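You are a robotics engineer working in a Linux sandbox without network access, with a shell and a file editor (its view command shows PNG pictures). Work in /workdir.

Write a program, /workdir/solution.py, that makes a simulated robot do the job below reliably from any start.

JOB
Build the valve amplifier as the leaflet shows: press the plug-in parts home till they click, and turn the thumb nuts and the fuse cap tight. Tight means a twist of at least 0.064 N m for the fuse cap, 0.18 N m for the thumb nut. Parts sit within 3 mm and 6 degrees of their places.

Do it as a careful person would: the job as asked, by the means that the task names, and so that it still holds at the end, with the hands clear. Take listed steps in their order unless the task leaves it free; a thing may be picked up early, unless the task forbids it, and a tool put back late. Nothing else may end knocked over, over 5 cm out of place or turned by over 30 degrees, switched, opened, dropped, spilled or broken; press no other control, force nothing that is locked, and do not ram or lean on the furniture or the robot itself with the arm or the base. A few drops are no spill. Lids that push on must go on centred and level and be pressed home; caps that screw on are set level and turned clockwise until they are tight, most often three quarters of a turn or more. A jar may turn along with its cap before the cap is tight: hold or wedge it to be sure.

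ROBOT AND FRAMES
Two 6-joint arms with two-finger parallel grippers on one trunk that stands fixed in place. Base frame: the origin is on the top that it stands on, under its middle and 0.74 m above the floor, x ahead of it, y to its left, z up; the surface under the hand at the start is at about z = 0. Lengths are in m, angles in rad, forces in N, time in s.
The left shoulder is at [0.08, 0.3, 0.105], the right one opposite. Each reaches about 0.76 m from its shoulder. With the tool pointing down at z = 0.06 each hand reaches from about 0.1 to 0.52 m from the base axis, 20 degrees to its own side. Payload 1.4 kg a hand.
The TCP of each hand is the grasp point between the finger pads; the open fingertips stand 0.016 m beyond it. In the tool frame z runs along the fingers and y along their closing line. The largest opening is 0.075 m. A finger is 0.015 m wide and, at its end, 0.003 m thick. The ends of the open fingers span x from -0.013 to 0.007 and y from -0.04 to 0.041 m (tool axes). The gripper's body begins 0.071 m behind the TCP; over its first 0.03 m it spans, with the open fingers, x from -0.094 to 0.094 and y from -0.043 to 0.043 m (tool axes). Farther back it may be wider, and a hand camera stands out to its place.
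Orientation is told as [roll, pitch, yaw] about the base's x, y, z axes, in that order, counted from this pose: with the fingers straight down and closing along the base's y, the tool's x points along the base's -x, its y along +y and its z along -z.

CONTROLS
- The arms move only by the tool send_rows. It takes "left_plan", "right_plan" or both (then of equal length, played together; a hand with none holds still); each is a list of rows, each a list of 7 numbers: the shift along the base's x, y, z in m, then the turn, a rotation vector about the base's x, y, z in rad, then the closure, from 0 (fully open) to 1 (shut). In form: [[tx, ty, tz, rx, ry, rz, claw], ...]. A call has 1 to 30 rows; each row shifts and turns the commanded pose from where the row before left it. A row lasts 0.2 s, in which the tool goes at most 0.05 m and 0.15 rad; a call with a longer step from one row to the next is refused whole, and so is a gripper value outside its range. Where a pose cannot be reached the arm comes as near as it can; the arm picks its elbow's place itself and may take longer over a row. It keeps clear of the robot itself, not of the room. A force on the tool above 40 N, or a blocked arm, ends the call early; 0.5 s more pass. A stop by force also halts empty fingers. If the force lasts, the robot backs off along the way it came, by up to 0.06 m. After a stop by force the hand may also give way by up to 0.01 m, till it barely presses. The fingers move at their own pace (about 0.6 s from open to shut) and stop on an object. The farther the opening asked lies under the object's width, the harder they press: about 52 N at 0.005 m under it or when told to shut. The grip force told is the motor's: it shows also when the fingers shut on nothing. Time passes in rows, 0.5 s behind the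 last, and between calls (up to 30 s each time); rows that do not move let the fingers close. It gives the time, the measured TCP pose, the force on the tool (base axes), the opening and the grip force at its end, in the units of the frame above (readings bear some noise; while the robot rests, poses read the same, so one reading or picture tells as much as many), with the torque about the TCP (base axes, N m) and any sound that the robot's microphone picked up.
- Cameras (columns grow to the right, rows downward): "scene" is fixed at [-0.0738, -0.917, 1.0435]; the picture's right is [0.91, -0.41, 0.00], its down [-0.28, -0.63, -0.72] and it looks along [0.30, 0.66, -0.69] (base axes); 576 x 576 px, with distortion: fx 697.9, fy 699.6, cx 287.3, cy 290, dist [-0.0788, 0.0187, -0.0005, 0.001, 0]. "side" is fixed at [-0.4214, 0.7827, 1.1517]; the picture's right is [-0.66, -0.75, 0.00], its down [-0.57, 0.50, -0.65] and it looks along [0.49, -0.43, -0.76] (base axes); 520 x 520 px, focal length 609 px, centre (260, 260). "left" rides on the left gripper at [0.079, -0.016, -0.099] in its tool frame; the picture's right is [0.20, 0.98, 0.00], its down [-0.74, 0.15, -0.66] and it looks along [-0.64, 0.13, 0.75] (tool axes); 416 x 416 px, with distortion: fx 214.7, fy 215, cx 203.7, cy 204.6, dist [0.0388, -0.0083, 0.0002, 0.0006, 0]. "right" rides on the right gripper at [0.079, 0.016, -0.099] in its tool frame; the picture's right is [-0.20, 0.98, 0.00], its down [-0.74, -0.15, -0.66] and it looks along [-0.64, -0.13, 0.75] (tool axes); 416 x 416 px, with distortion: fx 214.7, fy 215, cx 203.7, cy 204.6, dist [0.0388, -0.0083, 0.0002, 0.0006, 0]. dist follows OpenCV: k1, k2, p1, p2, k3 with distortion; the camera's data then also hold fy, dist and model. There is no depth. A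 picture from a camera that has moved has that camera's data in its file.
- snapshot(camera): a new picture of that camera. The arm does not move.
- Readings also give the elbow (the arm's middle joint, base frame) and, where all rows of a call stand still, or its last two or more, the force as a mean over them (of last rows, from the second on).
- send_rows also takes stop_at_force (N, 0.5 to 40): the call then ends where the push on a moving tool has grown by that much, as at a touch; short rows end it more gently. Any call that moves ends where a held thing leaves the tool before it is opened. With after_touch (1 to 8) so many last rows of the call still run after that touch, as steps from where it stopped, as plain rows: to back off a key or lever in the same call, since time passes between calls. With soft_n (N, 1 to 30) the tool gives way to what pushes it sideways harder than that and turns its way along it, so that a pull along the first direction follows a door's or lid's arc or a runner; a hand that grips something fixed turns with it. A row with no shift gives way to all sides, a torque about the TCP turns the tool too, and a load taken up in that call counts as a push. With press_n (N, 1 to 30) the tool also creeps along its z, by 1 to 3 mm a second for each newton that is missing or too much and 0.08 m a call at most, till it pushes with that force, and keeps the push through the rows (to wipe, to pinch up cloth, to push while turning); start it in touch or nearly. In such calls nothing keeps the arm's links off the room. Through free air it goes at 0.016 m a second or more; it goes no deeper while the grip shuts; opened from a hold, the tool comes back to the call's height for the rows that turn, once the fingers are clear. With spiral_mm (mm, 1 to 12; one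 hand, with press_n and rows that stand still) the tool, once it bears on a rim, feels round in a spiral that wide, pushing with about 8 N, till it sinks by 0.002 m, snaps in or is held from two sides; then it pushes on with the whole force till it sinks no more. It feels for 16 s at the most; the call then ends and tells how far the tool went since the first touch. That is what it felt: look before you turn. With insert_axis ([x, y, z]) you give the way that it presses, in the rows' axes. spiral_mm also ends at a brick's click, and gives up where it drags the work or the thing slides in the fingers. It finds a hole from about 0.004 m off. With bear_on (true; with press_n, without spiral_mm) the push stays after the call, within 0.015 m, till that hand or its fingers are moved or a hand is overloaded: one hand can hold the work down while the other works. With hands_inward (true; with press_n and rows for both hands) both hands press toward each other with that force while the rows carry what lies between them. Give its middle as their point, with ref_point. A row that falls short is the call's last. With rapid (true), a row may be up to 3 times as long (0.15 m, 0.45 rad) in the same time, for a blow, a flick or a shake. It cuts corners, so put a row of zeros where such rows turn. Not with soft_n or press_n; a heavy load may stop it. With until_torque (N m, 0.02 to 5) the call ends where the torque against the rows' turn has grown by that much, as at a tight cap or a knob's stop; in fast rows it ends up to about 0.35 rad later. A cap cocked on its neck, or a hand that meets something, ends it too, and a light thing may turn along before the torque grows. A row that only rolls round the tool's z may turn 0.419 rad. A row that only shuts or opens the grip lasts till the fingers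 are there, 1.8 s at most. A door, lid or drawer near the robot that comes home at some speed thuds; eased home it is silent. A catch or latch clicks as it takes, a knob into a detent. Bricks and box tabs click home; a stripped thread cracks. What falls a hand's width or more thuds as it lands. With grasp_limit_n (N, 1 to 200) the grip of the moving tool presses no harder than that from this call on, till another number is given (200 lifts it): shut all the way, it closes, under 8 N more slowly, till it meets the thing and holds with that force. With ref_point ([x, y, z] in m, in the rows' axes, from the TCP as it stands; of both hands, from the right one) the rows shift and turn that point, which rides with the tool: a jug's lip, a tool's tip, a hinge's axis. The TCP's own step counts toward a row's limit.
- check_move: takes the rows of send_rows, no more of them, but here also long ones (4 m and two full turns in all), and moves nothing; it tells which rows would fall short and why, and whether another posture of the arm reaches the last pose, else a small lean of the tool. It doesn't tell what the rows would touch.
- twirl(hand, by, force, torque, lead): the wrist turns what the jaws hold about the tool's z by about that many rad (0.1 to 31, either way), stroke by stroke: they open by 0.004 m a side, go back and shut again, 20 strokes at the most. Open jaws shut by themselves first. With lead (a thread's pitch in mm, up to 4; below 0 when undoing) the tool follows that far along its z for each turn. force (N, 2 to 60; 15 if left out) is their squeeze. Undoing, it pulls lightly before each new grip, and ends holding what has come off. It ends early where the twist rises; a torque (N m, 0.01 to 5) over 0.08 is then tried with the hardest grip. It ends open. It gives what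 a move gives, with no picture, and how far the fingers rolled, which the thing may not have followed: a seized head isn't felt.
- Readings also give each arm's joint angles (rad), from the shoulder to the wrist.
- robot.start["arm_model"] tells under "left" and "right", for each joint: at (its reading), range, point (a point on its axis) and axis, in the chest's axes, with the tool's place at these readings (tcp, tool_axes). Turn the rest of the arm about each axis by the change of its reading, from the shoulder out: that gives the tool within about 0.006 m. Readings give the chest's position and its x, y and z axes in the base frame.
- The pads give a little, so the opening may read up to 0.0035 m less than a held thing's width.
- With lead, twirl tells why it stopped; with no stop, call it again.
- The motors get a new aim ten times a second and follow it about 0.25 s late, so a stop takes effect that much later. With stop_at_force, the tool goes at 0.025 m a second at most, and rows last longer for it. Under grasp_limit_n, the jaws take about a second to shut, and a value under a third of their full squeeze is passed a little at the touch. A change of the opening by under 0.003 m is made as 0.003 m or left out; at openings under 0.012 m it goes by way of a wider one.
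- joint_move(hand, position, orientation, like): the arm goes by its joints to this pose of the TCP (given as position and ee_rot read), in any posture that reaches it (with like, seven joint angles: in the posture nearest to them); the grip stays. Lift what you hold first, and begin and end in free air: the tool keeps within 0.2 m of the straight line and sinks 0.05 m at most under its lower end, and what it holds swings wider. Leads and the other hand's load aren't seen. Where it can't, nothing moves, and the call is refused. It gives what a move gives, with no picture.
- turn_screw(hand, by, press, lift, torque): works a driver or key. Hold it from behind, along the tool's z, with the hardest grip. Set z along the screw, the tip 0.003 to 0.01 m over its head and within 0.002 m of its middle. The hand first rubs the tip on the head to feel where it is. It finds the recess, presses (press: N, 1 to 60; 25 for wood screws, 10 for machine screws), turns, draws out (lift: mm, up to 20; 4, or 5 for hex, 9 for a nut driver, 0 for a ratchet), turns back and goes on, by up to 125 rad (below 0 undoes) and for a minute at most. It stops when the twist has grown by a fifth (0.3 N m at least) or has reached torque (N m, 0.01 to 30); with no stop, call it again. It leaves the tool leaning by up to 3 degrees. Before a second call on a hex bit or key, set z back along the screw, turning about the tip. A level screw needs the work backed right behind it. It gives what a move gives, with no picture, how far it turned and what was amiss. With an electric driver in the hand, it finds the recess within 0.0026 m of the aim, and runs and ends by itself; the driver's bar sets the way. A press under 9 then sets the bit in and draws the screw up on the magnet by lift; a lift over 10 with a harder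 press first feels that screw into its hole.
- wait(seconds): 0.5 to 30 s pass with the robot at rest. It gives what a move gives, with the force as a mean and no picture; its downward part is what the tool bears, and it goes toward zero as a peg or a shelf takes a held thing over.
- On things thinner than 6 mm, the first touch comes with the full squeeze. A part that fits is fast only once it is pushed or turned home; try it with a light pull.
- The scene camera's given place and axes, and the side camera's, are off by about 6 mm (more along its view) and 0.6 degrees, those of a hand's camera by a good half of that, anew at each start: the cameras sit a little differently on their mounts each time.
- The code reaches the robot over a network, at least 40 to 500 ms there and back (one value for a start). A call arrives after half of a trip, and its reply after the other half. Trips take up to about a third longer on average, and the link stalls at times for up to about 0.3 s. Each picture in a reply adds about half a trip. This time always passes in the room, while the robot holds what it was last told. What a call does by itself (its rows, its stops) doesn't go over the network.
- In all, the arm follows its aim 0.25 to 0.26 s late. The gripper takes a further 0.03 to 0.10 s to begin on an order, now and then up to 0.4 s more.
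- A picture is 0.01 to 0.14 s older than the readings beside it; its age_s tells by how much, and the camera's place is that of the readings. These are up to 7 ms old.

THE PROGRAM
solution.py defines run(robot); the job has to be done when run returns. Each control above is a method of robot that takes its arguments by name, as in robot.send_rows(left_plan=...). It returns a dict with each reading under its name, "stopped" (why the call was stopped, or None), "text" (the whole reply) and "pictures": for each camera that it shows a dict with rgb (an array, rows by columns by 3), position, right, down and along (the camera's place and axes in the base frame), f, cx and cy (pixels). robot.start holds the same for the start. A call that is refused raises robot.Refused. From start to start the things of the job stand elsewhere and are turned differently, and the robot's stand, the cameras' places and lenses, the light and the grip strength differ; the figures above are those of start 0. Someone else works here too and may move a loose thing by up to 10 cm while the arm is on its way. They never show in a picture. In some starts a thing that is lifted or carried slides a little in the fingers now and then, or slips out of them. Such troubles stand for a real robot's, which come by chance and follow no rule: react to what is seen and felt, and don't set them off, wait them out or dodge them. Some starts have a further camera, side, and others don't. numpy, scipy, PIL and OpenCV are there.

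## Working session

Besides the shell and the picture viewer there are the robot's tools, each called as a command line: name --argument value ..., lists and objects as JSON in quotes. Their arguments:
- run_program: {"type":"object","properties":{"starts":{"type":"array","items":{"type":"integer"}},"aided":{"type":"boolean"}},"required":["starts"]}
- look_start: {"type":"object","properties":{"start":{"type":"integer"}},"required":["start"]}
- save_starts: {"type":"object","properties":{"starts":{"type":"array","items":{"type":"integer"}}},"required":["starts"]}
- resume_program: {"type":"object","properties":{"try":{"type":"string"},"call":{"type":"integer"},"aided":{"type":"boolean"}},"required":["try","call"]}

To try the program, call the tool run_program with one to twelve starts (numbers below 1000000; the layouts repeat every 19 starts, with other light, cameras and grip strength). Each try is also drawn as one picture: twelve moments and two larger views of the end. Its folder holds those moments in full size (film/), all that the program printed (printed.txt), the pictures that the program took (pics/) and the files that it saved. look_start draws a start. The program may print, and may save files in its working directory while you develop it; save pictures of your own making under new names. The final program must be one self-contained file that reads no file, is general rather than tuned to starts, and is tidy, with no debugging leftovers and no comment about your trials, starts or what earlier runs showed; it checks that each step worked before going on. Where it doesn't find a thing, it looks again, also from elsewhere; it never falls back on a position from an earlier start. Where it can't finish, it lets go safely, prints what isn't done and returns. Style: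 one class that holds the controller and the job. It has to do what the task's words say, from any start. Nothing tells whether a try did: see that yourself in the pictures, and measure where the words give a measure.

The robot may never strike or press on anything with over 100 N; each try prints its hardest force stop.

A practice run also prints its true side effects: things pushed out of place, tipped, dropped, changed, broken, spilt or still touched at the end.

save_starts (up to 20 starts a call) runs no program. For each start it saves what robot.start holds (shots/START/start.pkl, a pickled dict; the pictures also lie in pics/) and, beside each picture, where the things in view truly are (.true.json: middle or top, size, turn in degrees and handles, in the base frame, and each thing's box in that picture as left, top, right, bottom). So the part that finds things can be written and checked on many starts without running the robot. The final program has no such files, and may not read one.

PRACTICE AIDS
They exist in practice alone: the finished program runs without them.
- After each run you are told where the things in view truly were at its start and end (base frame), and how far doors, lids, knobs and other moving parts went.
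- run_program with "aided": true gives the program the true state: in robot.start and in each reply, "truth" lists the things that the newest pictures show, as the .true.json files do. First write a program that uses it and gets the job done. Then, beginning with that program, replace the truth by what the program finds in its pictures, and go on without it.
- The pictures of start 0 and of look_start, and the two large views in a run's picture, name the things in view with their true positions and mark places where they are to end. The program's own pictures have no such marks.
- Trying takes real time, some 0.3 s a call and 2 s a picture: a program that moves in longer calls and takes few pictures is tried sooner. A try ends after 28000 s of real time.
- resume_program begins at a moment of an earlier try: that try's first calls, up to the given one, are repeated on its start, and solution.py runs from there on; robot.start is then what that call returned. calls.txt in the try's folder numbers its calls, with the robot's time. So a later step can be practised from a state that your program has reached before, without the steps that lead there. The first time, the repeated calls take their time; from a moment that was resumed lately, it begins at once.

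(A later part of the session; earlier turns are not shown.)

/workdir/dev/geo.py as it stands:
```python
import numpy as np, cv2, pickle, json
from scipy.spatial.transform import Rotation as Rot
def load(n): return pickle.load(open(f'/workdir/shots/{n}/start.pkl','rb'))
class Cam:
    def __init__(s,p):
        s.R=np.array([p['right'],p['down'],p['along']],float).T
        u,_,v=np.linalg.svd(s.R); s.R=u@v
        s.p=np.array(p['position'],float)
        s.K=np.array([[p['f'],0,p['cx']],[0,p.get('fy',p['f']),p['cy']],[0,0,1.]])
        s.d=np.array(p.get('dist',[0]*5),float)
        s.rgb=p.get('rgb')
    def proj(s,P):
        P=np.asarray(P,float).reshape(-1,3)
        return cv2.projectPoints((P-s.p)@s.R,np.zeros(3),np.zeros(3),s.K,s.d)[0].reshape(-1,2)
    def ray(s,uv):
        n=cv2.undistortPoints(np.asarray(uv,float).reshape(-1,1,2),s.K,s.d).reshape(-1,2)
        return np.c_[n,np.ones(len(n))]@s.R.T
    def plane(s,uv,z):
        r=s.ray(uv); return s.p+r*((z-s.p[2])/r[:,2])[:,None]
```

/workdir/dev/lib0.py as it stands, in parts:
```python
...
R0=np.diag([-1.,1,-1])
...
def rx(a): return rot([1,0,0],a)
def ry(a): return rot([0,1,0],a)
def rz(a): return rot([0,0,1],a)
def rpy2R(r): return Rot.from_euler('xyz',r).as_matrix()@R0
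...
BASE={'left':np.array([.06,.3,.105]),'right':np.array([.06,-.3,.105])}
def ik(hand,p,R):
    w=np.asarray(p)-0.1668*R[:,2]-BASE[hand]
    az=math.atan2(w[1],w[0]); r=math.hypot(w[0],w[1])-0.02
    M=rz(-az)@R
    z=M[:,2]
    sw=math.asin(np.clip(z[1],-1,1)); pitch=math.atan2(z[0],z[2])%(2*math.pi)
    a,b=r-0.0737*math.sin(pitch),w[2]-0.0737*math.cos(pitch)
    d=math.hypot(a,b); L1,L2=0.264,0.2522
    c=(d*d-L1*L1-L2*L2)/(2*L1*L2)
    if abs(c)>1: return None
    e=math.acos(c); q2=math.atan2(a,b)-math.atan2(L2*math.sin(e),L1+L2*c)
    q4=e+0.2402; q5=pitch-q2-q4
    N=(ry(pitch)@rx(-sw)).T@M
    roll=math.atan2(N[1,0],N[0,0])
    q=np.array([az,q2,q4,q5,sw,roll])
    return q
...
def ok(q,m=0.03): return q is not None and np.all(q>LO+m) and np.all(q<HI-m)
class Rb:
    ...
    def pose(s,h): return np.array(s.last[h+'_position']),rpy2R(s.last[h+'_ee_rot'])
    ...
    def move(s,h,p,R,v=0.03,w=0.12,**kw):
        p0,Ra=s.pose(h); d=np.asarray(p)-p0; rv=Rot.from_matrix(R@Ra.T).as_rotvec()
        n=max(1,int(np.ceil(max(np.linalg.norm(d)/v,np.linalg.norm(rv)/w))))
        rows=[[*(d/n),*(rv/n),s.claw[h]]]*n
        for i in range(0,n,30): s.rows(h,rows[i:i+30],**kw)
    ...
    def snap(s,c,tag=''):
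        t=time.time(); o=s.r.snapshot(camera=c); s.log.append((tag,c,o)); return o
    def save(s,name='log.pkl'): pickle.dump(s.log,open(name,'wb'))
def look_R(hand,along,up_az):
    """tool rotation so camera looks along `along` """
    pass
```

```bash
cd /workdir; ls runs/003_start9 runs/003_start9/*/ | head -80; cut -c1-400 runs/003_start9/printed.txt | head -60; head -20 runs/003_start9/calls.txt | cut -c1-200
```

```text
runs/003_start9:
calls.txt
film
film.png
log.pkl
pics
printed.txt
solution.py

runs/003_start9/film/:
00_0s.png
01_5s.png
02_5s.png
03_12s.png
04_18s.png
05_23s.png
06_23s.png
07_29s.png
08_34s.png
09_36s.png
10_36s.png
11_36s.png

runs/003_start9/pics/:
000_left.json
000_left.png
000_right.json
000_right.png
000_scene.json
000_scene.png
000_side.json
000_side.png
014_left.json
014_left.png
016_left.json
016_left.png
018_left.json
018_left.png
020_left.json
020_left.png
023_left.json
023_left.png
025_left.json
025_left.png
027_left.json
027_left.png
029_left.json
029_left.png
032_left.json
032_left.png
034_left.json
034_left.png
037_left.json
037_left.png
039_left.json
039_left.png
041_left.json
041_left.png
043_left.json
043_left.png
046_left.json
046_left.png
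047_scene.json
047_scene.png
[{"name": "amplifier chassis", "centre": [0.32, 0.23, 0.055], "size": [0.33, 0.23, 0.11], "yaw": -90.0, "tilt": 0, "foot_top_z": [0.0, 0.11]}, {"name": "ceramic fuse", "centre": [0.32, 0.48, 0.024], "size": [0.006, 0.006, 0.032], "yaw": -90.0, "tilt": 0, "foot_top_z": [0.008, 0.04]}, {"name": "output transformer", "centre": [0.316, -0.311, 0.021], "size": [0.056, 0.056, 0.042], "yaw": -125.0, "til
0.9 [0.3972, 0.2966, 0.1314] [-0.009, 0.002, 0.009] [] 0.4501802921295166
1.8 [0.3972, 0.2966, 0.1314] [-0.009, 0.002, 0.009] [] 0.8890912532806396
2.7 [0.3972, 0.2966, 0.1314] [-0.009, 0.002, 0.009] [] 1.3551435470581055
3.6 [0.398, 0.2964, 0.1328] [-0.008, -0.002, 0.007] [] 1.8516395092010498
4.5 [0.3984, 0.2967, 0.1355] [-0.008, -0.004, 0.009] [] 2.3306305408477783
5.4 [0.3979, 0.2965, 0.1367] [-0.008, -0.002, 0.009] [] 2.787230968475342
6.4 [0.3985, 0.2963, 0.1399] [-0.009, -0.005, 0.007] [] 3.6087088584899902
7.3 [0.3983, 0.297, 0.1414] [-0.009, -0.005, 0.009] [] 4.09112548828125
8.2 [0.399, 0.2966, 0.1437] [-0.009, -0.005, 0.007] [] 4.56909441947937
t: 8.2
left_position: [0.399, 0.2966, 0.1437]
left_ee_rot: [-0.009, -0.005, 0.007]
left_contact_force: [-8.2, 0.0, -3.8]
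left_ft_torque: [-0.02, -0.03, 0.0]
left_width: 0.0751
left_grip_force: 0.1
left_joint angles: [0.005, 0.44, 0.0, 1.211, 1.485, 1.562, 0.012]
left_elbow: [0.1919, 0.2991, 0.3439]
right_position: [0.3993, -0.2967, 0.1305]
right_ee_rot: [0.009, -0.009, -0.009]
right_contact_force: [0.3, 0.5, 0.1]
right_ft_torque: [0.0, 0.01, 0.01]
right_width: 0.0751
right_grip_force: 0.1
right_joint angles: [0.003, 0.433, 0.0, 1.274, 1.428, 1.562, 0.012]
right_elbow: [0.191, -0.3001, 0.3451]
left joints allow a turn about the tool's z of: [2.094, -2.094]
chest position: [0.0001, 0.0002, 0.105]
chest axes: [[1.0, 0.0, 0.0], [0.0, 1.0, 0.0], [0.0, 0.0, 1.0]]
['stopped', 'text', 't', 'left_position', 'left_ee_rot', 'left_contact_force', 'left_ft_torque', 'left_width', 'left_grip_force', 'left_joint angles', 'left_elbow', 'right_position', 'right_ee_rot', 'right_contact_force', 'right_ft_torque', 'right_width', 'right_grip_force', 'right_joint angles', 'right_elbow', "left joints allow a turn about the tool's z of", 'chest position', 'chest axes', 'trut
[0.56, 0.33, 0.31] [ 0.12714027  0.45354908  0.7459158   1.21493017 -0.20307853  0.22287742] True
12.2 [0.5392, 0.326, 0.2935] [-0.091, 0.663, 0.0, 0.309, 1.435, 1.419, -0.175] None 6.50907564163208
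[0.56, 0.25, 0.31] [-0.05760948  0.44047054  0.7695419   1.19033799 -0.12700933  0.1375059 ] True
13.3 [0.5361, 0.3182, 0.2983] [-0.075, 0.661, 0.0, 0.29, 1.452, 1.417, -0.176] None 7.805992126464844
[0.56, 0.17, 0.31] [-0.23754673  0.52432216  0.6372651   1.23146624 -0.05212123  0.05602832] True
14.6 [0.5414, 0.301, 0.2975] [-0.038, 0.677, 0.0, 0.272, 1.442, 1.417, -0.175] None 8.769131183624268
[0.56, 0.09, 0.31] None False
[0.56, 0.02, 0.31] None False
[0.56, -0.05, 0.31] None False
[0.52, 0.33, 0.24000000000000002] [ 0.14093719  0.13481086  1.47422801  0.80719977 -0.21087689  0.23184844] True
16.3 [0.5117, 0.3298, 0.2293] [-0.112, 0.304, 0.0, 1.159, 1.002, 1.396, -0.195] None 10.005823135375977
[0.52, 0.25, 0.24000000000000002] [-0.06309591  0.12690624  1.48644421  0.78680502 -0.12560364  0.13595822] True
17.9 [0.521, 0.249, 0.2431] [0.073, 0.293, 0.0, 1.152, 0.944, 1.431, -0.143] None 11.226584196090698
[0.52, 0.17, 0.24000000000000002] [-0.26075009  0.18041842  1.42572227  0.78640305 -0.04206954  0.04520059] True
19.5 [0.5238, 0.1689, 0.2462] [0.267, 0.356, 0.0, 1.065, 0.946, 1.534, -0.051] None 12.73374056816101
[0.52, 0.09, 0.24000000000000002] [-0.43880487  0.2939779   1.28364229  0.81452107  0.0319599  -0.03432501] True
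21.2 [0.5212, 0.0891, 0.2408] [0.436, 0.503, 0.0, 0.86, 1.023, 1.606, 0.038] None 14.119820833206177
[0.52, 0.02, 0.24000000000000002] [-0.57341776  0.44713409  1.06968773  0.87876753  0.08606795 -0.09274931] True
22.8 [0.5218, 0.019, 0.2399] [0.565, 0.808, 0.0, 0.33, 1.25, 1.653, 0.089] None 15.441251516342163
[0.52, -0.05, 0.24000000000000002] [-0.6879063   0.6917791   0.67614655  1.03288063  0.13023419 -0.14105988] True
24.1 [0.5188, 0.0185, 0.2404] [0.569, 0.824, 0.0, 0.29, 1.281, 1.656, 0.094] None 16.633103847503662
[0.5, 0.33, 0.17] [ 0.14903387  0.04359729  1.85275774  0.52100941 -0.2154825   0.23716954] True
27.5 [0.4951, 0.3317, 0.159] [-0.117, 0.175, 0.0, 1.611, 0.672, 1.401, -0.199] None 18.71674680709839
[0.5, 0.25, 0.17] [-0.06626704  0.03628894  1.86377308  0.49997593 -0.12474834  0.13501695] True
29.1 [0.5021, 0.2488, 0.1727] [0.077, 0.152, 0.0, 1.618, 0.614, 1.426, -0.155] None 20.153571605682373
[0.5, 0.17, 0.17] [-0.27414297  0.09020276  1.80781965  0.49427211 -0.03614576  0.03882647] True
30.8 [0.5026, 0.1691, 0.1749] [0.279, 0.206, 0.0, 1.55, 0.616, 1.539, -0.037] None 21.691820859909058
[0.5, 0.09, 0.17] [-0.45942836  0.19921878  1.68226123  0.51102938  0.04130355 -0.0443761 ] True
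32.4 [0.5007, 0.0892, 0.1711] [0.457, 0.328, 0.0, 1.398, 0.663, 1.614, 0.04] None 23.03539538383484
1 0.9 s send_rows
2 1.8 s send_rows
3 2.7 s send_rows
4 3.6 s send_rows
5 4.5 s send_rows
6 5.4 s send_rows
7 6.4 s send_rows
8 7.3 s send_rows
9 8.2 s send_rows
10 9.9 s send_rows
11 12.2 s send_rows
12 12.3 s snapshot
13 13.3 s send_rows
14 13.6 s snapshot
15 14.6 s send_rows
16 14.8 s snapshot
17 16.3 s send_rows
18 16.5 s snapshot
19 17.9 s send_rows
20 18.1 s snapshot
```

```bash
cd /workdir; python3 -c "
import pickle,cv2,numpy as np
L=pickle.load(open('runs/003_start9/log.pkl','rb'))
ims=[cv2.resize(o['pictures'][c]['rgb'][::-1,::-1,::-1],(416,416)) for t,c,o in L]
cv2.imwrite('v/b.png',np.vstack([np.hstack(ims[i:i+4]) for i in range(0,16,4)]))
print(list(L[0][2]), L[0][2]['pictures']['left'].keys())
print([(t['name']) for t in L[0][2]['truth']], [(t['name']) for t in L[-1][2]['truth']])
"
```

```text
['stopped', 'text', 'taken', 'truth', 'pictures'] dict_keys(['position', 'right', 'down', 'along', 'f', 'cx', 'cy', 'fy', 'dist', 'model', 'age_s', 'rgb'])
['amplifier chassis', 'ceramic fuse', 'output transformer', 'output transformer', 'valve guard', 'rectifier valve', 'fuse cap', 'input valve', 'output valve', 'screening can', 'capacitor', 'fluted knob', 'thumb nut', 'thumb nut', 'input valve', 'output valve'] ['amplifier chassis', 'ceramic fuse', 'output transformer', 'output transformer', 'valve guard', 'rectifier valve', 'fuse cap', 'input valve', 'output valve', 'screening can', 'capacitor', 'fluted knob', 'thumb nut', 'thumb nut', 'input valve', 'output valve']
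```

View /workdir/v/b.png

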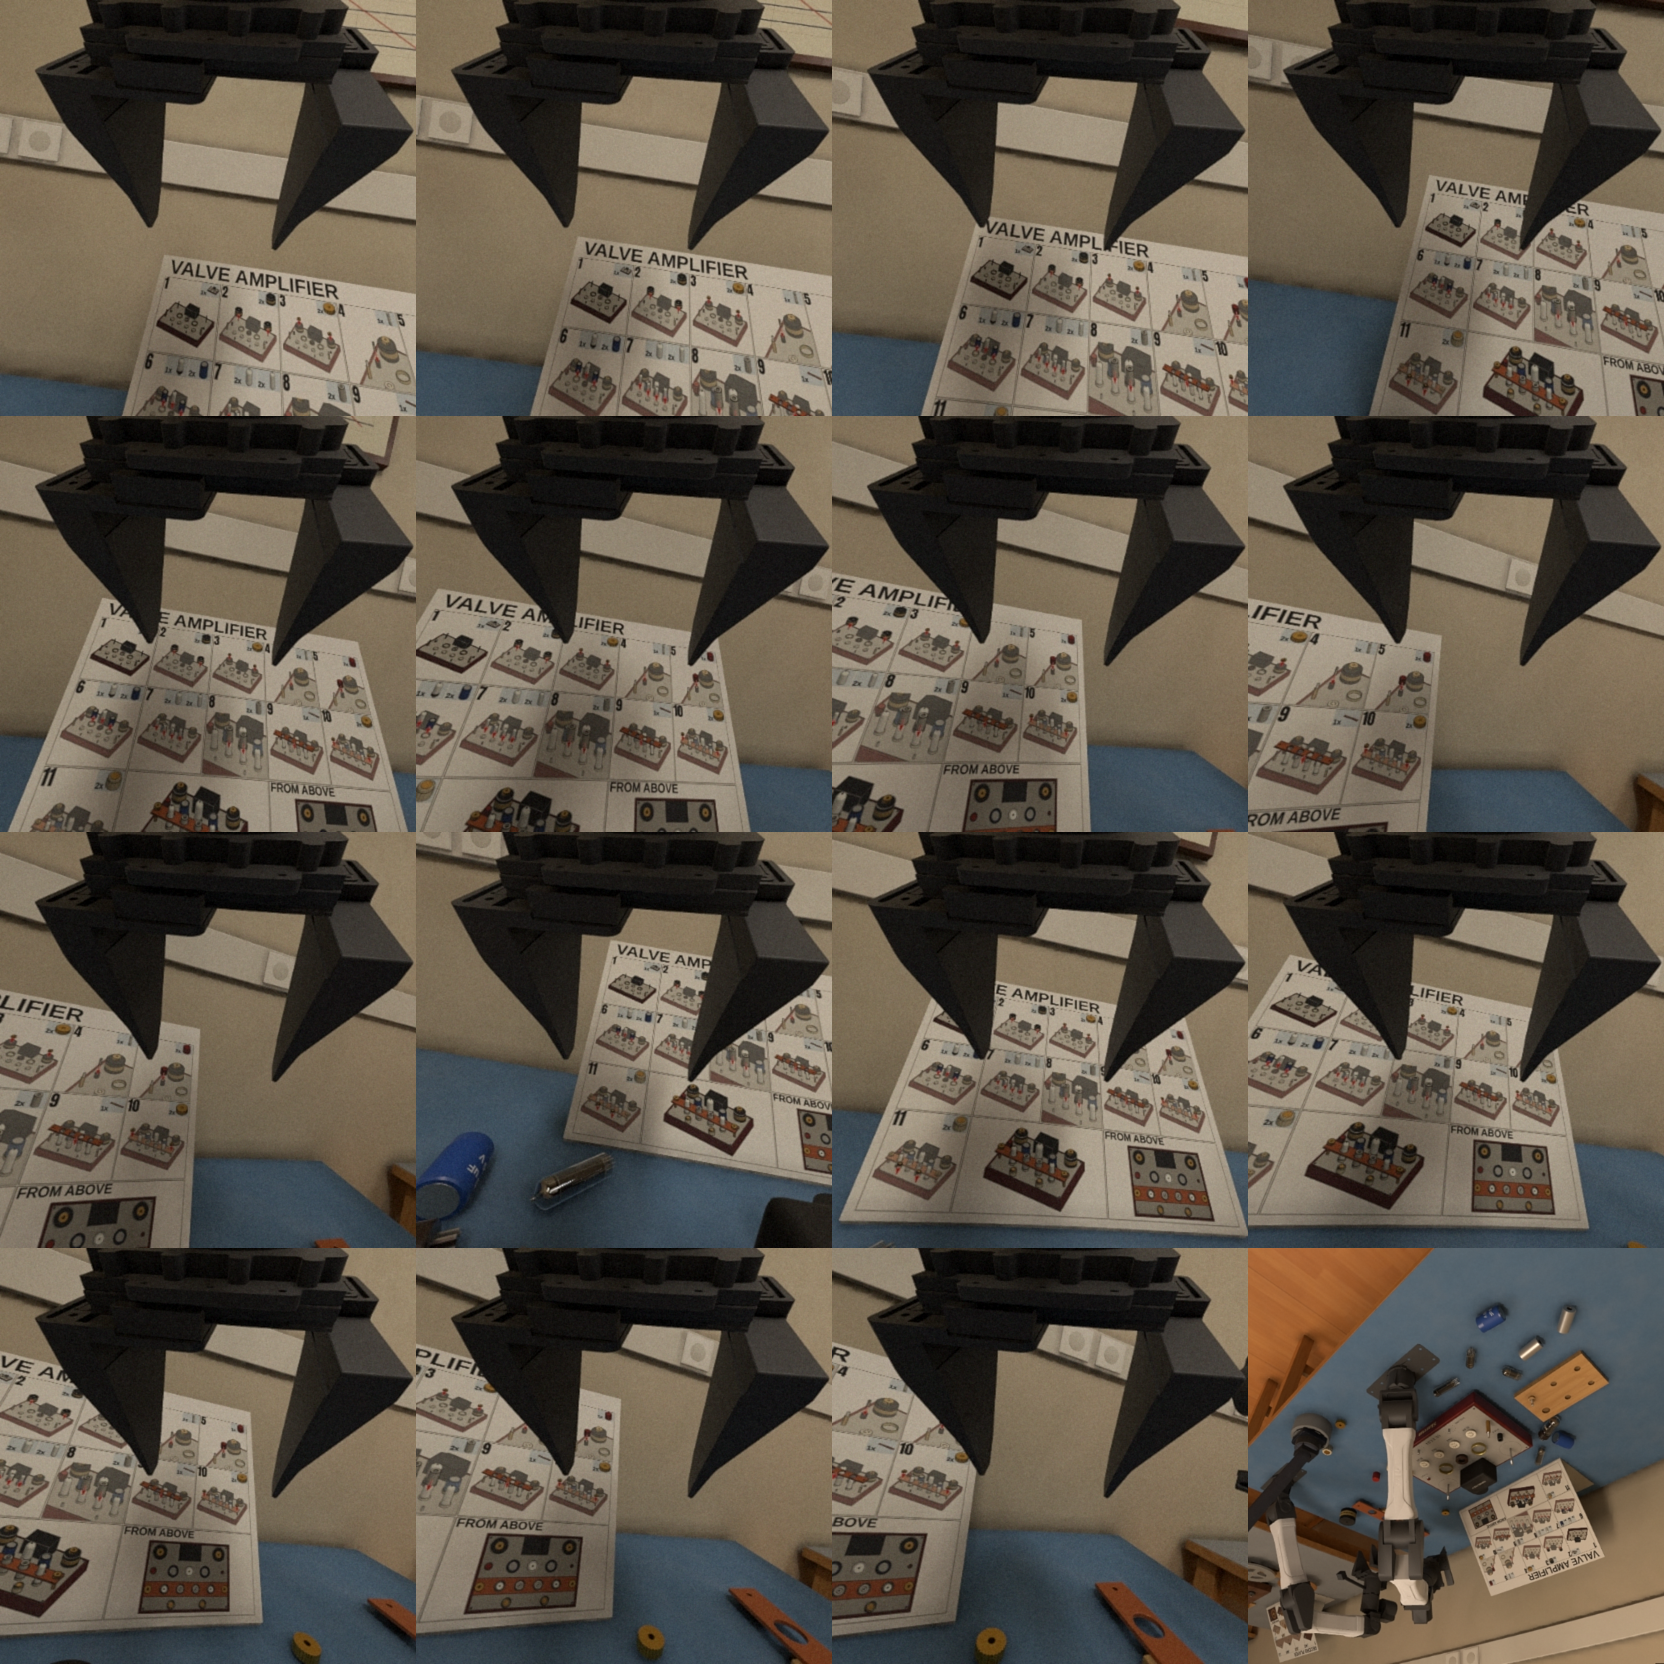

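```bash
cd /workdir; cat > dev/mosaic.py <<'EOF'
from geo import *
L=pickle.load(open('/workdir/runs/003_start9/log.pkl','rb'))[:15]
def und(o):
    c=Cam(o['pictures']['left']); K2=c.K.copy(); K2[:2]*=3; K2[:2,2]+=1
    m=cv2.initUndistortRectifyMap(c.K,c.d,None,K2,(1248,1248),cv2.CV_32FC1)
    return cv2.remap(c.rgb,*m,cv2.INTER_CUBIC)[::-1,::-1,::-1].copy()
ims=[und(o) for t,c,o in L]
cv2.imwrite('/workdir/v/a.png',np.vstack([ims[5][500:1200,:1100],ims[11][650:1200,:1100]]))
cv2.imwrite('/workdir/v/b.png',np.vstack([ims[6][450:1248,:1100],ims[10][650:1200,:1100]]))
EOF
cd dev; python3 mosaic.py
```

```text
(no output)
```

View /workdir/v/a.png

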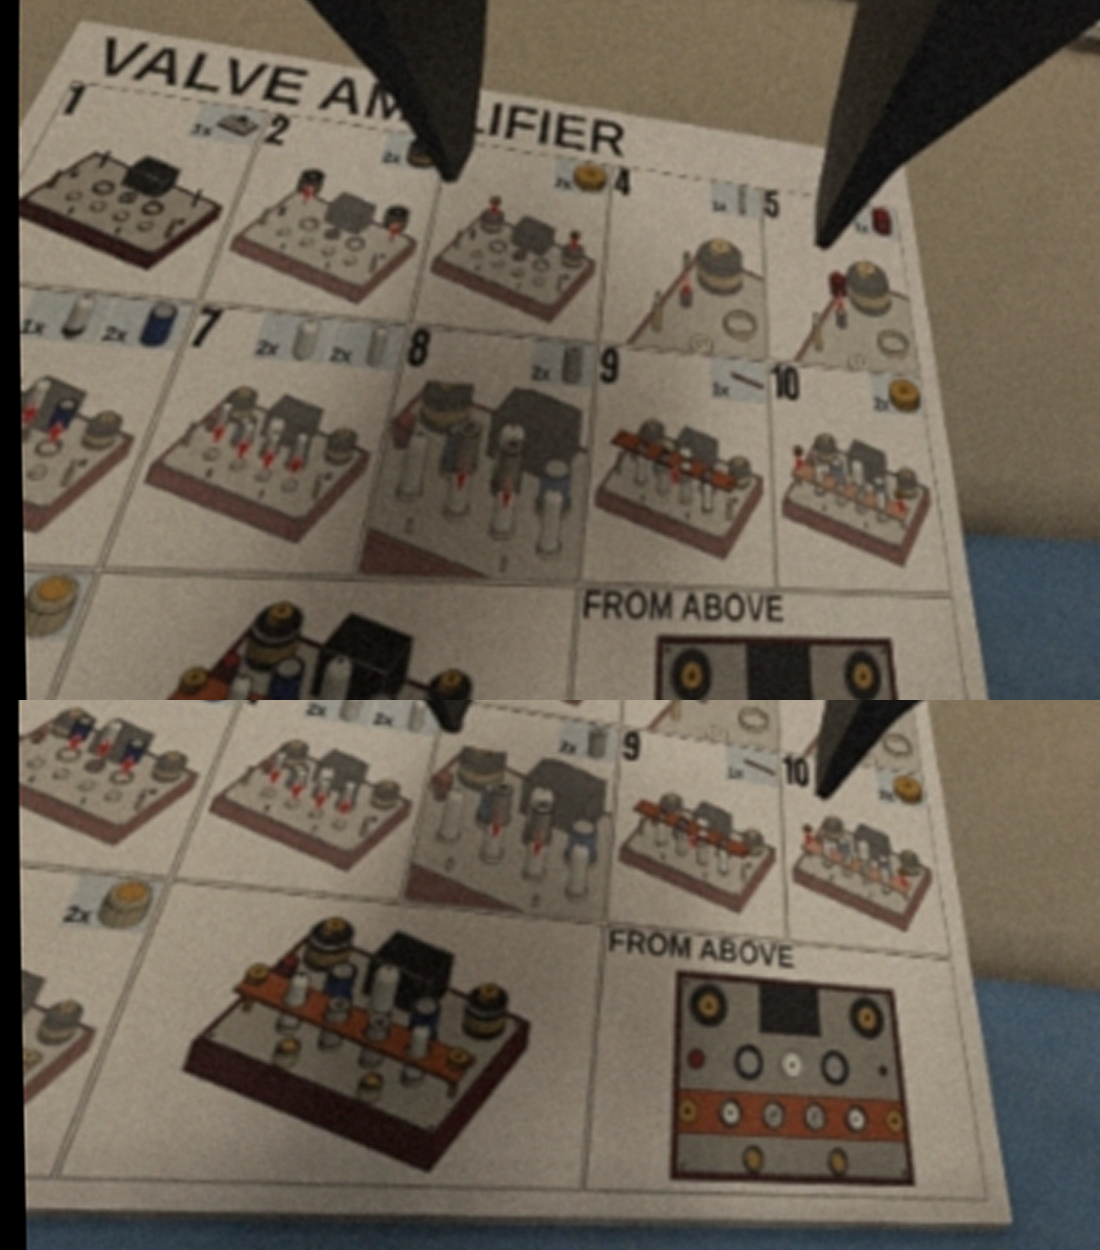

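View /workdir/v/b.png

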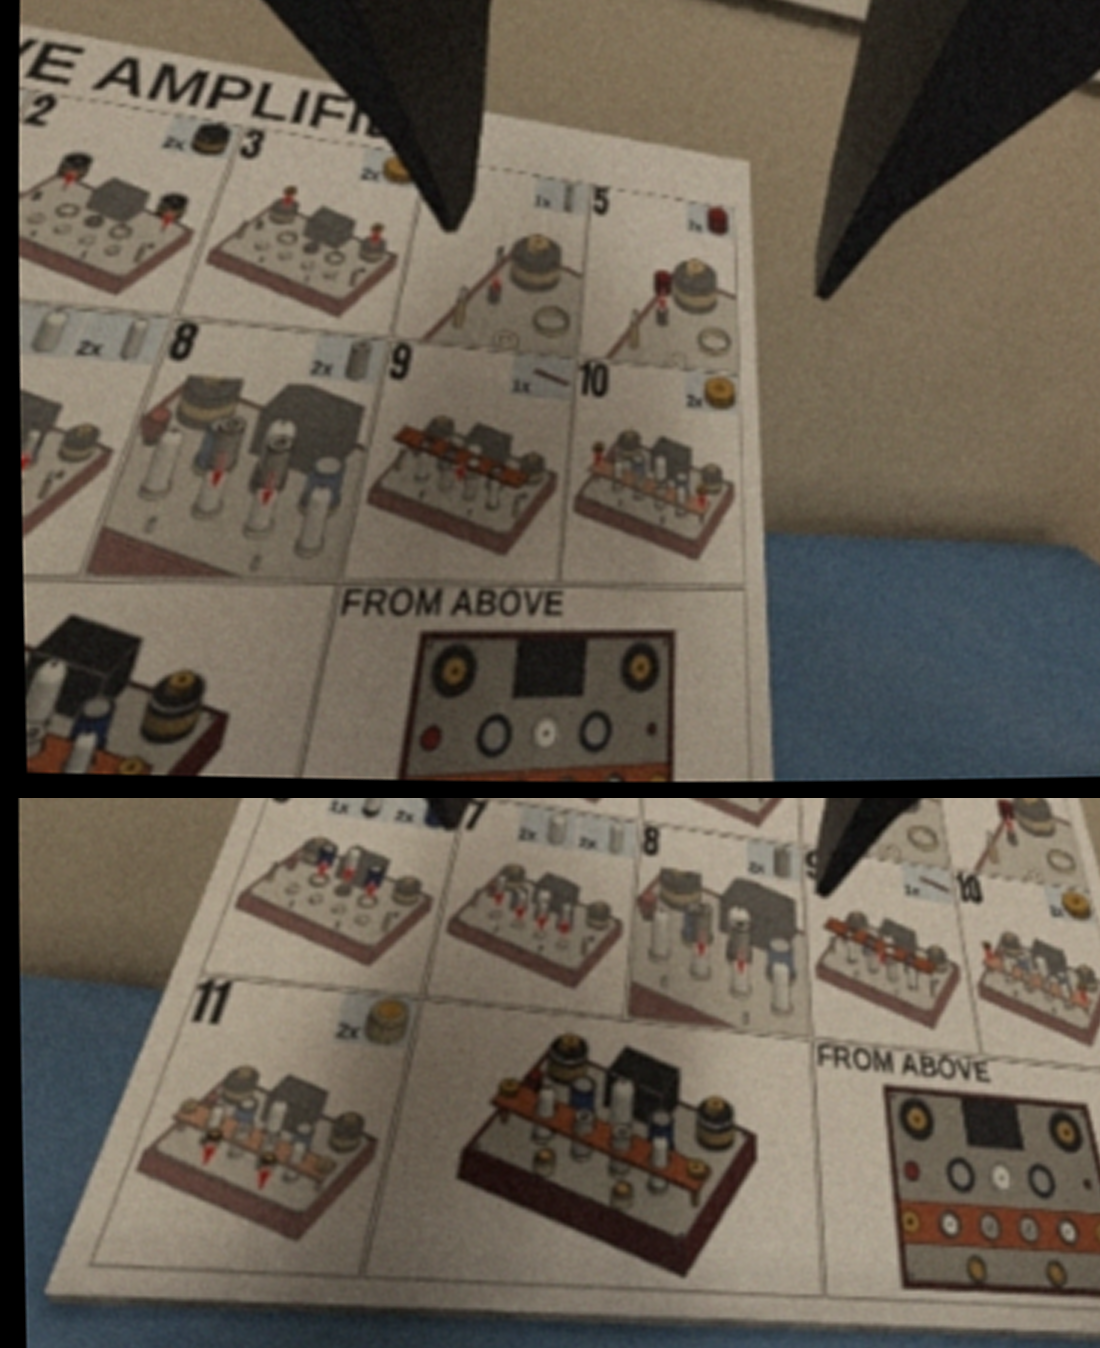

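```bash
cd /workdir; python3 - <<'EOF'
import re
s=open('dev/lib0.py').read()
s=s.replace("w=np.asarray(p)-0.1668*R[:,2]-BASE[hand]","w=np.asarray(p)-0.1666*R[:,2]-0.044*R[:,0]-BASE[hand]")
s=s.replace("def look_R","""def fk(hand,q):
    az,q2,q4,q5,sw,roll=q
    f=q2+q4-0.2402; pitch=q2+q4+q5
    r=0.02+0.264*math.sin(q2)+0.2522*math.sin(f)+0.0737*math.sin(pitch)
    z=0.264*math.cos(q2)+0.2522*math.cos(f)+0.0737*math.cos(pitch)
    R=rz(az)@ry(pitch)@rx(-sw)@rz(roll)
    return BASE[hand]+[r*math.cos(az),r*math.sin(az),z]+R@[0.044,0,0.1666],R
def qread(hand,j):
    sg=1 if hand=='right' else -1
    return np.array([sg*j[0],j[1],j[3],j[4],-sg*(j[5]-math.pi/2),sg*j[6]])
def look_R""")
s=s.replace("s.log.append((tag,c,o))","s.log.append((tag,c,o,s.last))")
open('dev/lib0.py','w').write(s)
EOF
cd dev; python3 -c "
from lib0 import *
from geo import load
np.set_printoptions(precision=4,suppress=True)
for n in (0,3,5,11):
  s=load(n)
  for h in ('left','right'):
    print(h,ik(h,s[h+'_position'],rpy2R(s[h+'_ee_rot'])),qread(h,s[h+'_joint angles']))
print(ik('left',[0.5008,0.0194,0.1707],rz(math.atan2(-.28,.5)*.5-.2)@ry(-.75)@R0),qread('left',[0.586, 0.48, 0.0, 1.182, 0.733, 1.656, 0.103]))
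"
```

```text
left [-0.005   0.4338  1.2729  1.4278 -0.0089 -0.012 ] [-0.005   0.433   1.274   1.426  -0.0088 -0.01  ]
right [0.0038 0.4359 1.2702 1.4304 0.0069 0.0128] [0.003  0.435  1.271  1.431  0.0068 0.014 ]
left [0.8732 0.0585 1.7462 1.3471 0.0071 0.8611] [0.873  0.059  1.747  1.347  0.0072 0.862 ]
right [0.004  0.4354 1.2682 1.4329 0.0069 0.011 ] [0.005  0.435  1.269  1.431  0.0068 0.01  ]
left [-0.0037  0.4335  1.2726  1.4284 -0.0089 -0.0127] [-0.003   0.433   1.272   1.429  -0.0088 -0.012 ]
right [-1.0287  0.0227  1.7809  1.347  -0.005  -1.0176] [-1.03    0.023   1.782   1.347  -0.0052 -1.019 ]
left [-0.0043  0.4277  1.3441  1.3627 -0.0069 -0.0113] [-0.005   0.428   1.344   1.363  -0.0068 -0.012 ]
right [-0.9872  0.033   1.7709  1.3458 -0.0066 -0.9782] [-0.988   0.033   1.772   1.346  -0.0072 -0.979 ]
[-0.5874  0.4822  1.1782  0.7356  0.0899 -0.097 ] [-0.586   0.48    1.182   0.733   0.0852 -0.103 ]
```

```bash
cd /workdir; cat >> dev/lib0.py <<'EOF'
def jmove(b,h,q1,settle=True):
    p0,Ra=b.pose(h); q0=ik(h,p0,Ra)
    if q0 is None: q0=qread(h,b.last[h+'_joint angles'])
    n=1
    while True:
        P=[fk(h,q0+(q1-q0)*(0.5-0.5*math.cos(math.pi*k/n))) for k in range(n+1)]
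        rows=[[*(B[0]-A[0]),*Rot.from_matrix(B[1]@A[1].T).as_rotvec(),b.claw[h]] for A,B in zip(P,P[1:])]
        r=np.array(rows)
        if np.linalg.norm(r[:,:3],axis=1).max()<.045 and np.linalg.norm(r[:,3:6],axis=1).max()<.14: break
        n+=1
    for i in range(0,n,30): b.rows(h,rows[i:i+30])
CAMP={'left':np.array([.079,-.016,-.099]),'right':np.array([.079,.016,-.099])}
CAMZ={'left':np.array([-.64,.13,.75]),'right':np.array([-.64,-.13,.75])}
EOF
cat > dev/e2.py <<'EOF'
def run(robot):
    b=Rb(robot); rng=np.random.default_rng(1)
    T=robot.start['truth']; ch=T[0]
    h='left' if ch['centre'][1]>0 else 'right'
    c=np.array(ch['centre'])
    b.move(h,b.pose(h)[0]+[-.03,0,.03],ry(-.15)@R0)
    poses=[]
    while len(poses)<60:
        p=np.r_[c[:2]+rng.uniform(-.17,.17,2),rng.uniform(.135,.2)]
        az=math.atan2(p[1]-BASE[h][1],p[0]-BASE[h][0])
        R=rz(az)@ry(rng.uniform(-.7,.35))@rx(rng.uniform(-.35,.35))@rz(rng.uniform(-1.6,1.6))@R0
        q=ik(h,p,R)
        if not ok(q,.06) or q[2]<.5 or p[0]>.46: continue
        cp=p+R@CAMP[h]; d=R@(CAMZ[h]+[.25,0,.2]); hit=cp+d*(.04-cp[2])/d[2]
        if cp[2]<.16 or np.linalg.norm(hit[:2]-c[:2])>.1: continue
        poses.append(q)
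    q=ik(h,*b.pose(h))
    while poses:
        i=int(np.argmin([np.abs(x-q).max() for x in poses])); q=poses.pop(i)
        jmove(b,h,q); p,R=fk(h,q); p1,R1=b.pose(h)
        print(b.last['t'],np.round(q,2),np.round((p1-p)*1e3,1),np.round(np.degrees(Rot.from_matrix(R1@R.T).as_rotvec()),2),b.last[h+'_contact_force'],b.last['stopped'])
        b.snap(h,'chassis')
    for t in T[1:]:
        c=np.array(t['centre']); g='left' if c[1]>0 else 'right'
        if g!=h: continue
        az=math.atan2(c[1]-BASE[h][1],c[0]-BASE[h][0])
        R=rz(az)@ry(-.25)@R0; p=c+[0,0,.06]+rz(az)@[.03,0,0]
        q=ik(h,p,R); qu=ik(h,p+[0,0,.07],R)
        if not ok(q) or not ok(qu) or p[0]>.53: print('skip',t['name']); continue
        jmove(b,h,qu); b.snap(h,t['name']); jmove(b,h,q); b.snap(h,t['name']); jmove(b,h,qu)
    b.save()
EOF
cat dev/lib0.py dev/e2.py > solution.py
```

```text
(no output)
```

run_program --starts '[18]' --aided true

```text
start 18: the program ran to its end; ended at 133 s after 156 calls; force stops 0; side effects: none; picture: runs/004_start18/film.png
truly, at the start (base frame, m): amplifier chassis middle [0.311, 0.03, 0.055], turned -89.0 degrees; ceramic fuse middle [0.32, 0.28, 0.024], turned -90.0 degrees; output transformer middle [0.273, -0.291, 0.021], turned 126.0 degrees; output transformer middle [0.576, -0.305, 0.021], turned 153.0 degrees; valve guard middle [0.342, -0.403, 0.017], turned 0.0 degrees; rectifier valve middle [0.519, 0.06, 0.015], turned 89.0 degrees; fuse cap middle [0.453, -0.174, 0.012], turned -170.0 degrees; input valve middle [0.243, 0.27, 0.011], turned -17.0 degrees; output valve middle [0.438, 0.511, 0.011], turned 16.0 degrees; screening can middle [0.143, 0.479, 0.013], turned -168.0 degrees; capacitor middle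 [0.157, 0.338, 0.018], turned 138.0 degrees; fluted knob middle [0.306, -0.497, 0.01], turned 60.0 degrees; thumb nut middle [0.489, -0.248, 0.007], turned 38.0 degrees; thumb nut middle [0.409, -0.19, 0.007], turned -79.0 degrees; input valve middle [0.225, 0.409, 0.011], turned 121.0 degrees; output valve middle [0.317, 0.533, 0.011], turned 134.0 degrees
truly, at the end (base frame, m): amplifier chassis middle [0.311, 0.03, 0.055], turned -89.0 degrees; output transformer middle [0.273, -0.291, 0.021], turned 126.0 degrees; output transformer middle [0.576, -0.305, 0.021], turned 153.0 degrees; valve guard middle [0.342, -0.403, 0.017], turned 0.0 degrees; rectifier valve middle [0.519, 0.06, 0.015], turned 89.0 degrees; fuse cap middle [0.453, -0.174, 0.012], turned -170.0 degrees; input valve middle [0.243, 0.27, 0.011], turned -17.0 degrees; output valve middle [0.438, 0.511, 0.011], turned 16.0 degrees; screening can middle [0.143, 0.479, 0.013], turned -168.0 degrees; capacitor middle [0.157, 0.338, 0.018], turned 138.0 degrees; fluted knob middle [0.306, -0.497, 0.01], turned 60.0 degrees; thumb nut middle [0.489, -0.248, 0.007], turned 38.0 degrees; thumb nut middle [0.409, -0.19, 0.007], turned -79.0 degrees; input valve middle [0.225, 0.409, 0.011], turned 121.0 degrees; output valve middle [0.317, 0.533, 0.011], turned 134.0 degrees; screening can middle [0.502, 0.258, 0.013], turned 98.0 degrees
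] [-0.47 -0.16  0.28] [0.4, 0.4, 2.1] None
58.6 [-0.43  0.05  1.67  1.07 -0.14 -1.24] [ 3.1 -4.1  3.1] [-1.42 -1.15 -0.43] [-4.4, 2.3, -4.0] None
60.1 [-0.75  0.39  1.17  1.34 -0.02 -1.34] [ 0.3 -2.7 -0.4] [-0.46  0.18  0.42] [-5.0, 4.9, -4.0] None
62.0 [-1.1  -0.42  1.99  1.08  0.3  -1.54] [-5.4  6.9 -1.9] [1.92 1.4  0.  ] [2.0, -2.3, 3.4] None
65.5 [-0.7   0.34  1.28  1.26 -0.36 -0.06] [ 5.  -2.5  1.8] [-1.04 -0.29  1.73] [-7.6, 4.3, -4.7] None
68.0 [-1.07  0.22  1.38  1.33  0.07  0.29] [-1.4 -3.4 -1.8] [-0.14  1.27 -0.12] [3.9, -5.2, 2.3] None
69.1 [-1.13  0.29  1.45  1.17  0.13  0.45] [-5.3  4.7  1.1] [0.85 0.73 0.68] [-1.4, 1.5, 2.3] None
70.2 [-1.07  0.17  1.55  1.34  0.21  0.5 ] [ 4.6 -5.8 -1. ] [-1.48 -0.79 -0.65] [2.7, -5.4, 1.7] None
71.5 [-1.13  0.3   1.49  1.25  0.36  0.45] [-3.1  5.  -0.7] [ 1.35  1.   -1.29] [-1.9, 6.4, -3.2] None
73.0 [-1.18  0.14  1.63  1.11  0.31  0.74] [4.6 2.6 1.3] [ 0.07 -1.26  2.06] [1.9, -6.7, 2.8] None
74.5 [-0.96  0.17  1.55  1.4   0.17  0.97] [ 1.8 -4.1  0.7] [-1.08 -1.03 -0.19] [-1.2, 1.9, -0.7] None
76.2 [-0.77  0.22  1.44  1.15 -0.18  1.27] [-4.3  4.1 -1. ] [ 1.58  0.97 -0.3 ] [-5.4, 3.5, -2.9] None
77.3 [-0.72  0.46  1.18  1.31 -0.2   1.16] [ 5.1 -4.2  0.8] [-1.56 -1.92 -1.56] [-5.5, 5.2, -4.2] None
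79.2 [-0.8   0.34  1.38  1.27 -0.26  1.59] [-0.9  1.7 -0.9] [1.27 1.28 1.75] [5.9, -5.2, 2.7] None
80.7 [-0.69 -0.09  1.84  1.11 -0.35  1.39] [-2.2  2.8  0.4] [ 1.02  0.1  -1.73] [3.1, -2.5, 1.6] None
82.3 [-0.46 -0.51  2.06  0.98 -0.27  1.42] [-3.1 -4.4 -1.4] [-1.31  0.13 -0.28] [1.1, -1.8, 3.4] None
83.8 [-0.77 -0.27  1.85  1.05 -0.21  0.96] [ 4.2 -1.3  2.9] [-0.47 -1.35 -0.59] [-2.2, 2.4, -5.8] None
85.8 [-0.91  0.07  1.56  1.41 -0.2   0.61] [ 2.7  0.8 -1.6] [ 0.57 -0.3   0.32] [-3.1, 4.3, -3.9] None
87.7 [-0.62 -0.08  1.77  1.25 -0.28  0.42] [-4.2  2.6 -0.9] [1.   0.99 0.17] [3.6, -2.3, 3.7] None
89.4 [-0.8   0.08  1.74  0.8  -0.18  0.33] [-5.5 -0.   0.1] [-0.46  1.08 -0.28] [-4.3, 4.6, -2.3] None
90.5 [-0.69 -0.02  1.83  0.79 -0.22  0.59] [ 4.6 -0.3 -1.2] [-0.36  0.37  2.02] [4.8, -3.8, 2.1] None
93.4 [-1.05 -0.3   2.07  1.06  0.43  0.95] [-0.  -4.4 -0.1] [-0.68  0.5  -1.87] [2.1, -3.4, 2.1] None
95.7 [-1.13 -0.47  2.18  0.93 -0.02  1.42] [2.6 6.5 1.6] [ 1.3  -0.65  0.58] [2.0, -0.8, 1.2] None
97.2 [-1.56 -0.17  1.93  1.19  0.44  0.85] [-2.5 -7.1 -0.7] [-1.01  1.12 -2.67] [1.7, 4.8, -3.5] None
101.1 [-0.72 -0.75  2.25  0.98 -0.22  0.44] [1.3 6.1 1.3] [2.03 0.89 1.43] [-1.2, -0.1, 0.9] None
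skip rectifier valve
```

```bash
cd /workdir; cat > dev/sheet.py <<'EOF'
import pickle,cv2,numpy as np,sys
def sheet(ims,cols=4,name='/workdir/v/b.png'):
    ims=list(ims)
    while len(ims)%cols: ims.append(ims[0]*0)
    cv2.imwrite(name,np.vstack([np.hstack(ims[i:i+cols]) for i in range(0,len(ims),cols)]))
def lab(im,t):
    im=np.ascontiguousarray(im); cv2.putText(im,str(t),(4,16),0,.5,(0,255,255),1); return im
if __name__=='__main__':
    L=pickle.load(open(sys.argv[1]+'/log.pkl','rb')); idx=eval(sys.argv[2])
    sheet([lab(cv2.resize(L[i][2]['pictures'][L[i][1]]['rgb'][...,::-1],(416,416)),f'{i} {L[i][0]}') for i in idx if i<len(L)])
    print(len(L))
EOF
python3 dev/sheet.py runs/004_start18 "list(range(0,60,5))"; cp v/b.png v/a.png;  python3 dev/sheet.py runs/004_start18 "list(range(60,76))"
```

```text
74
74
```

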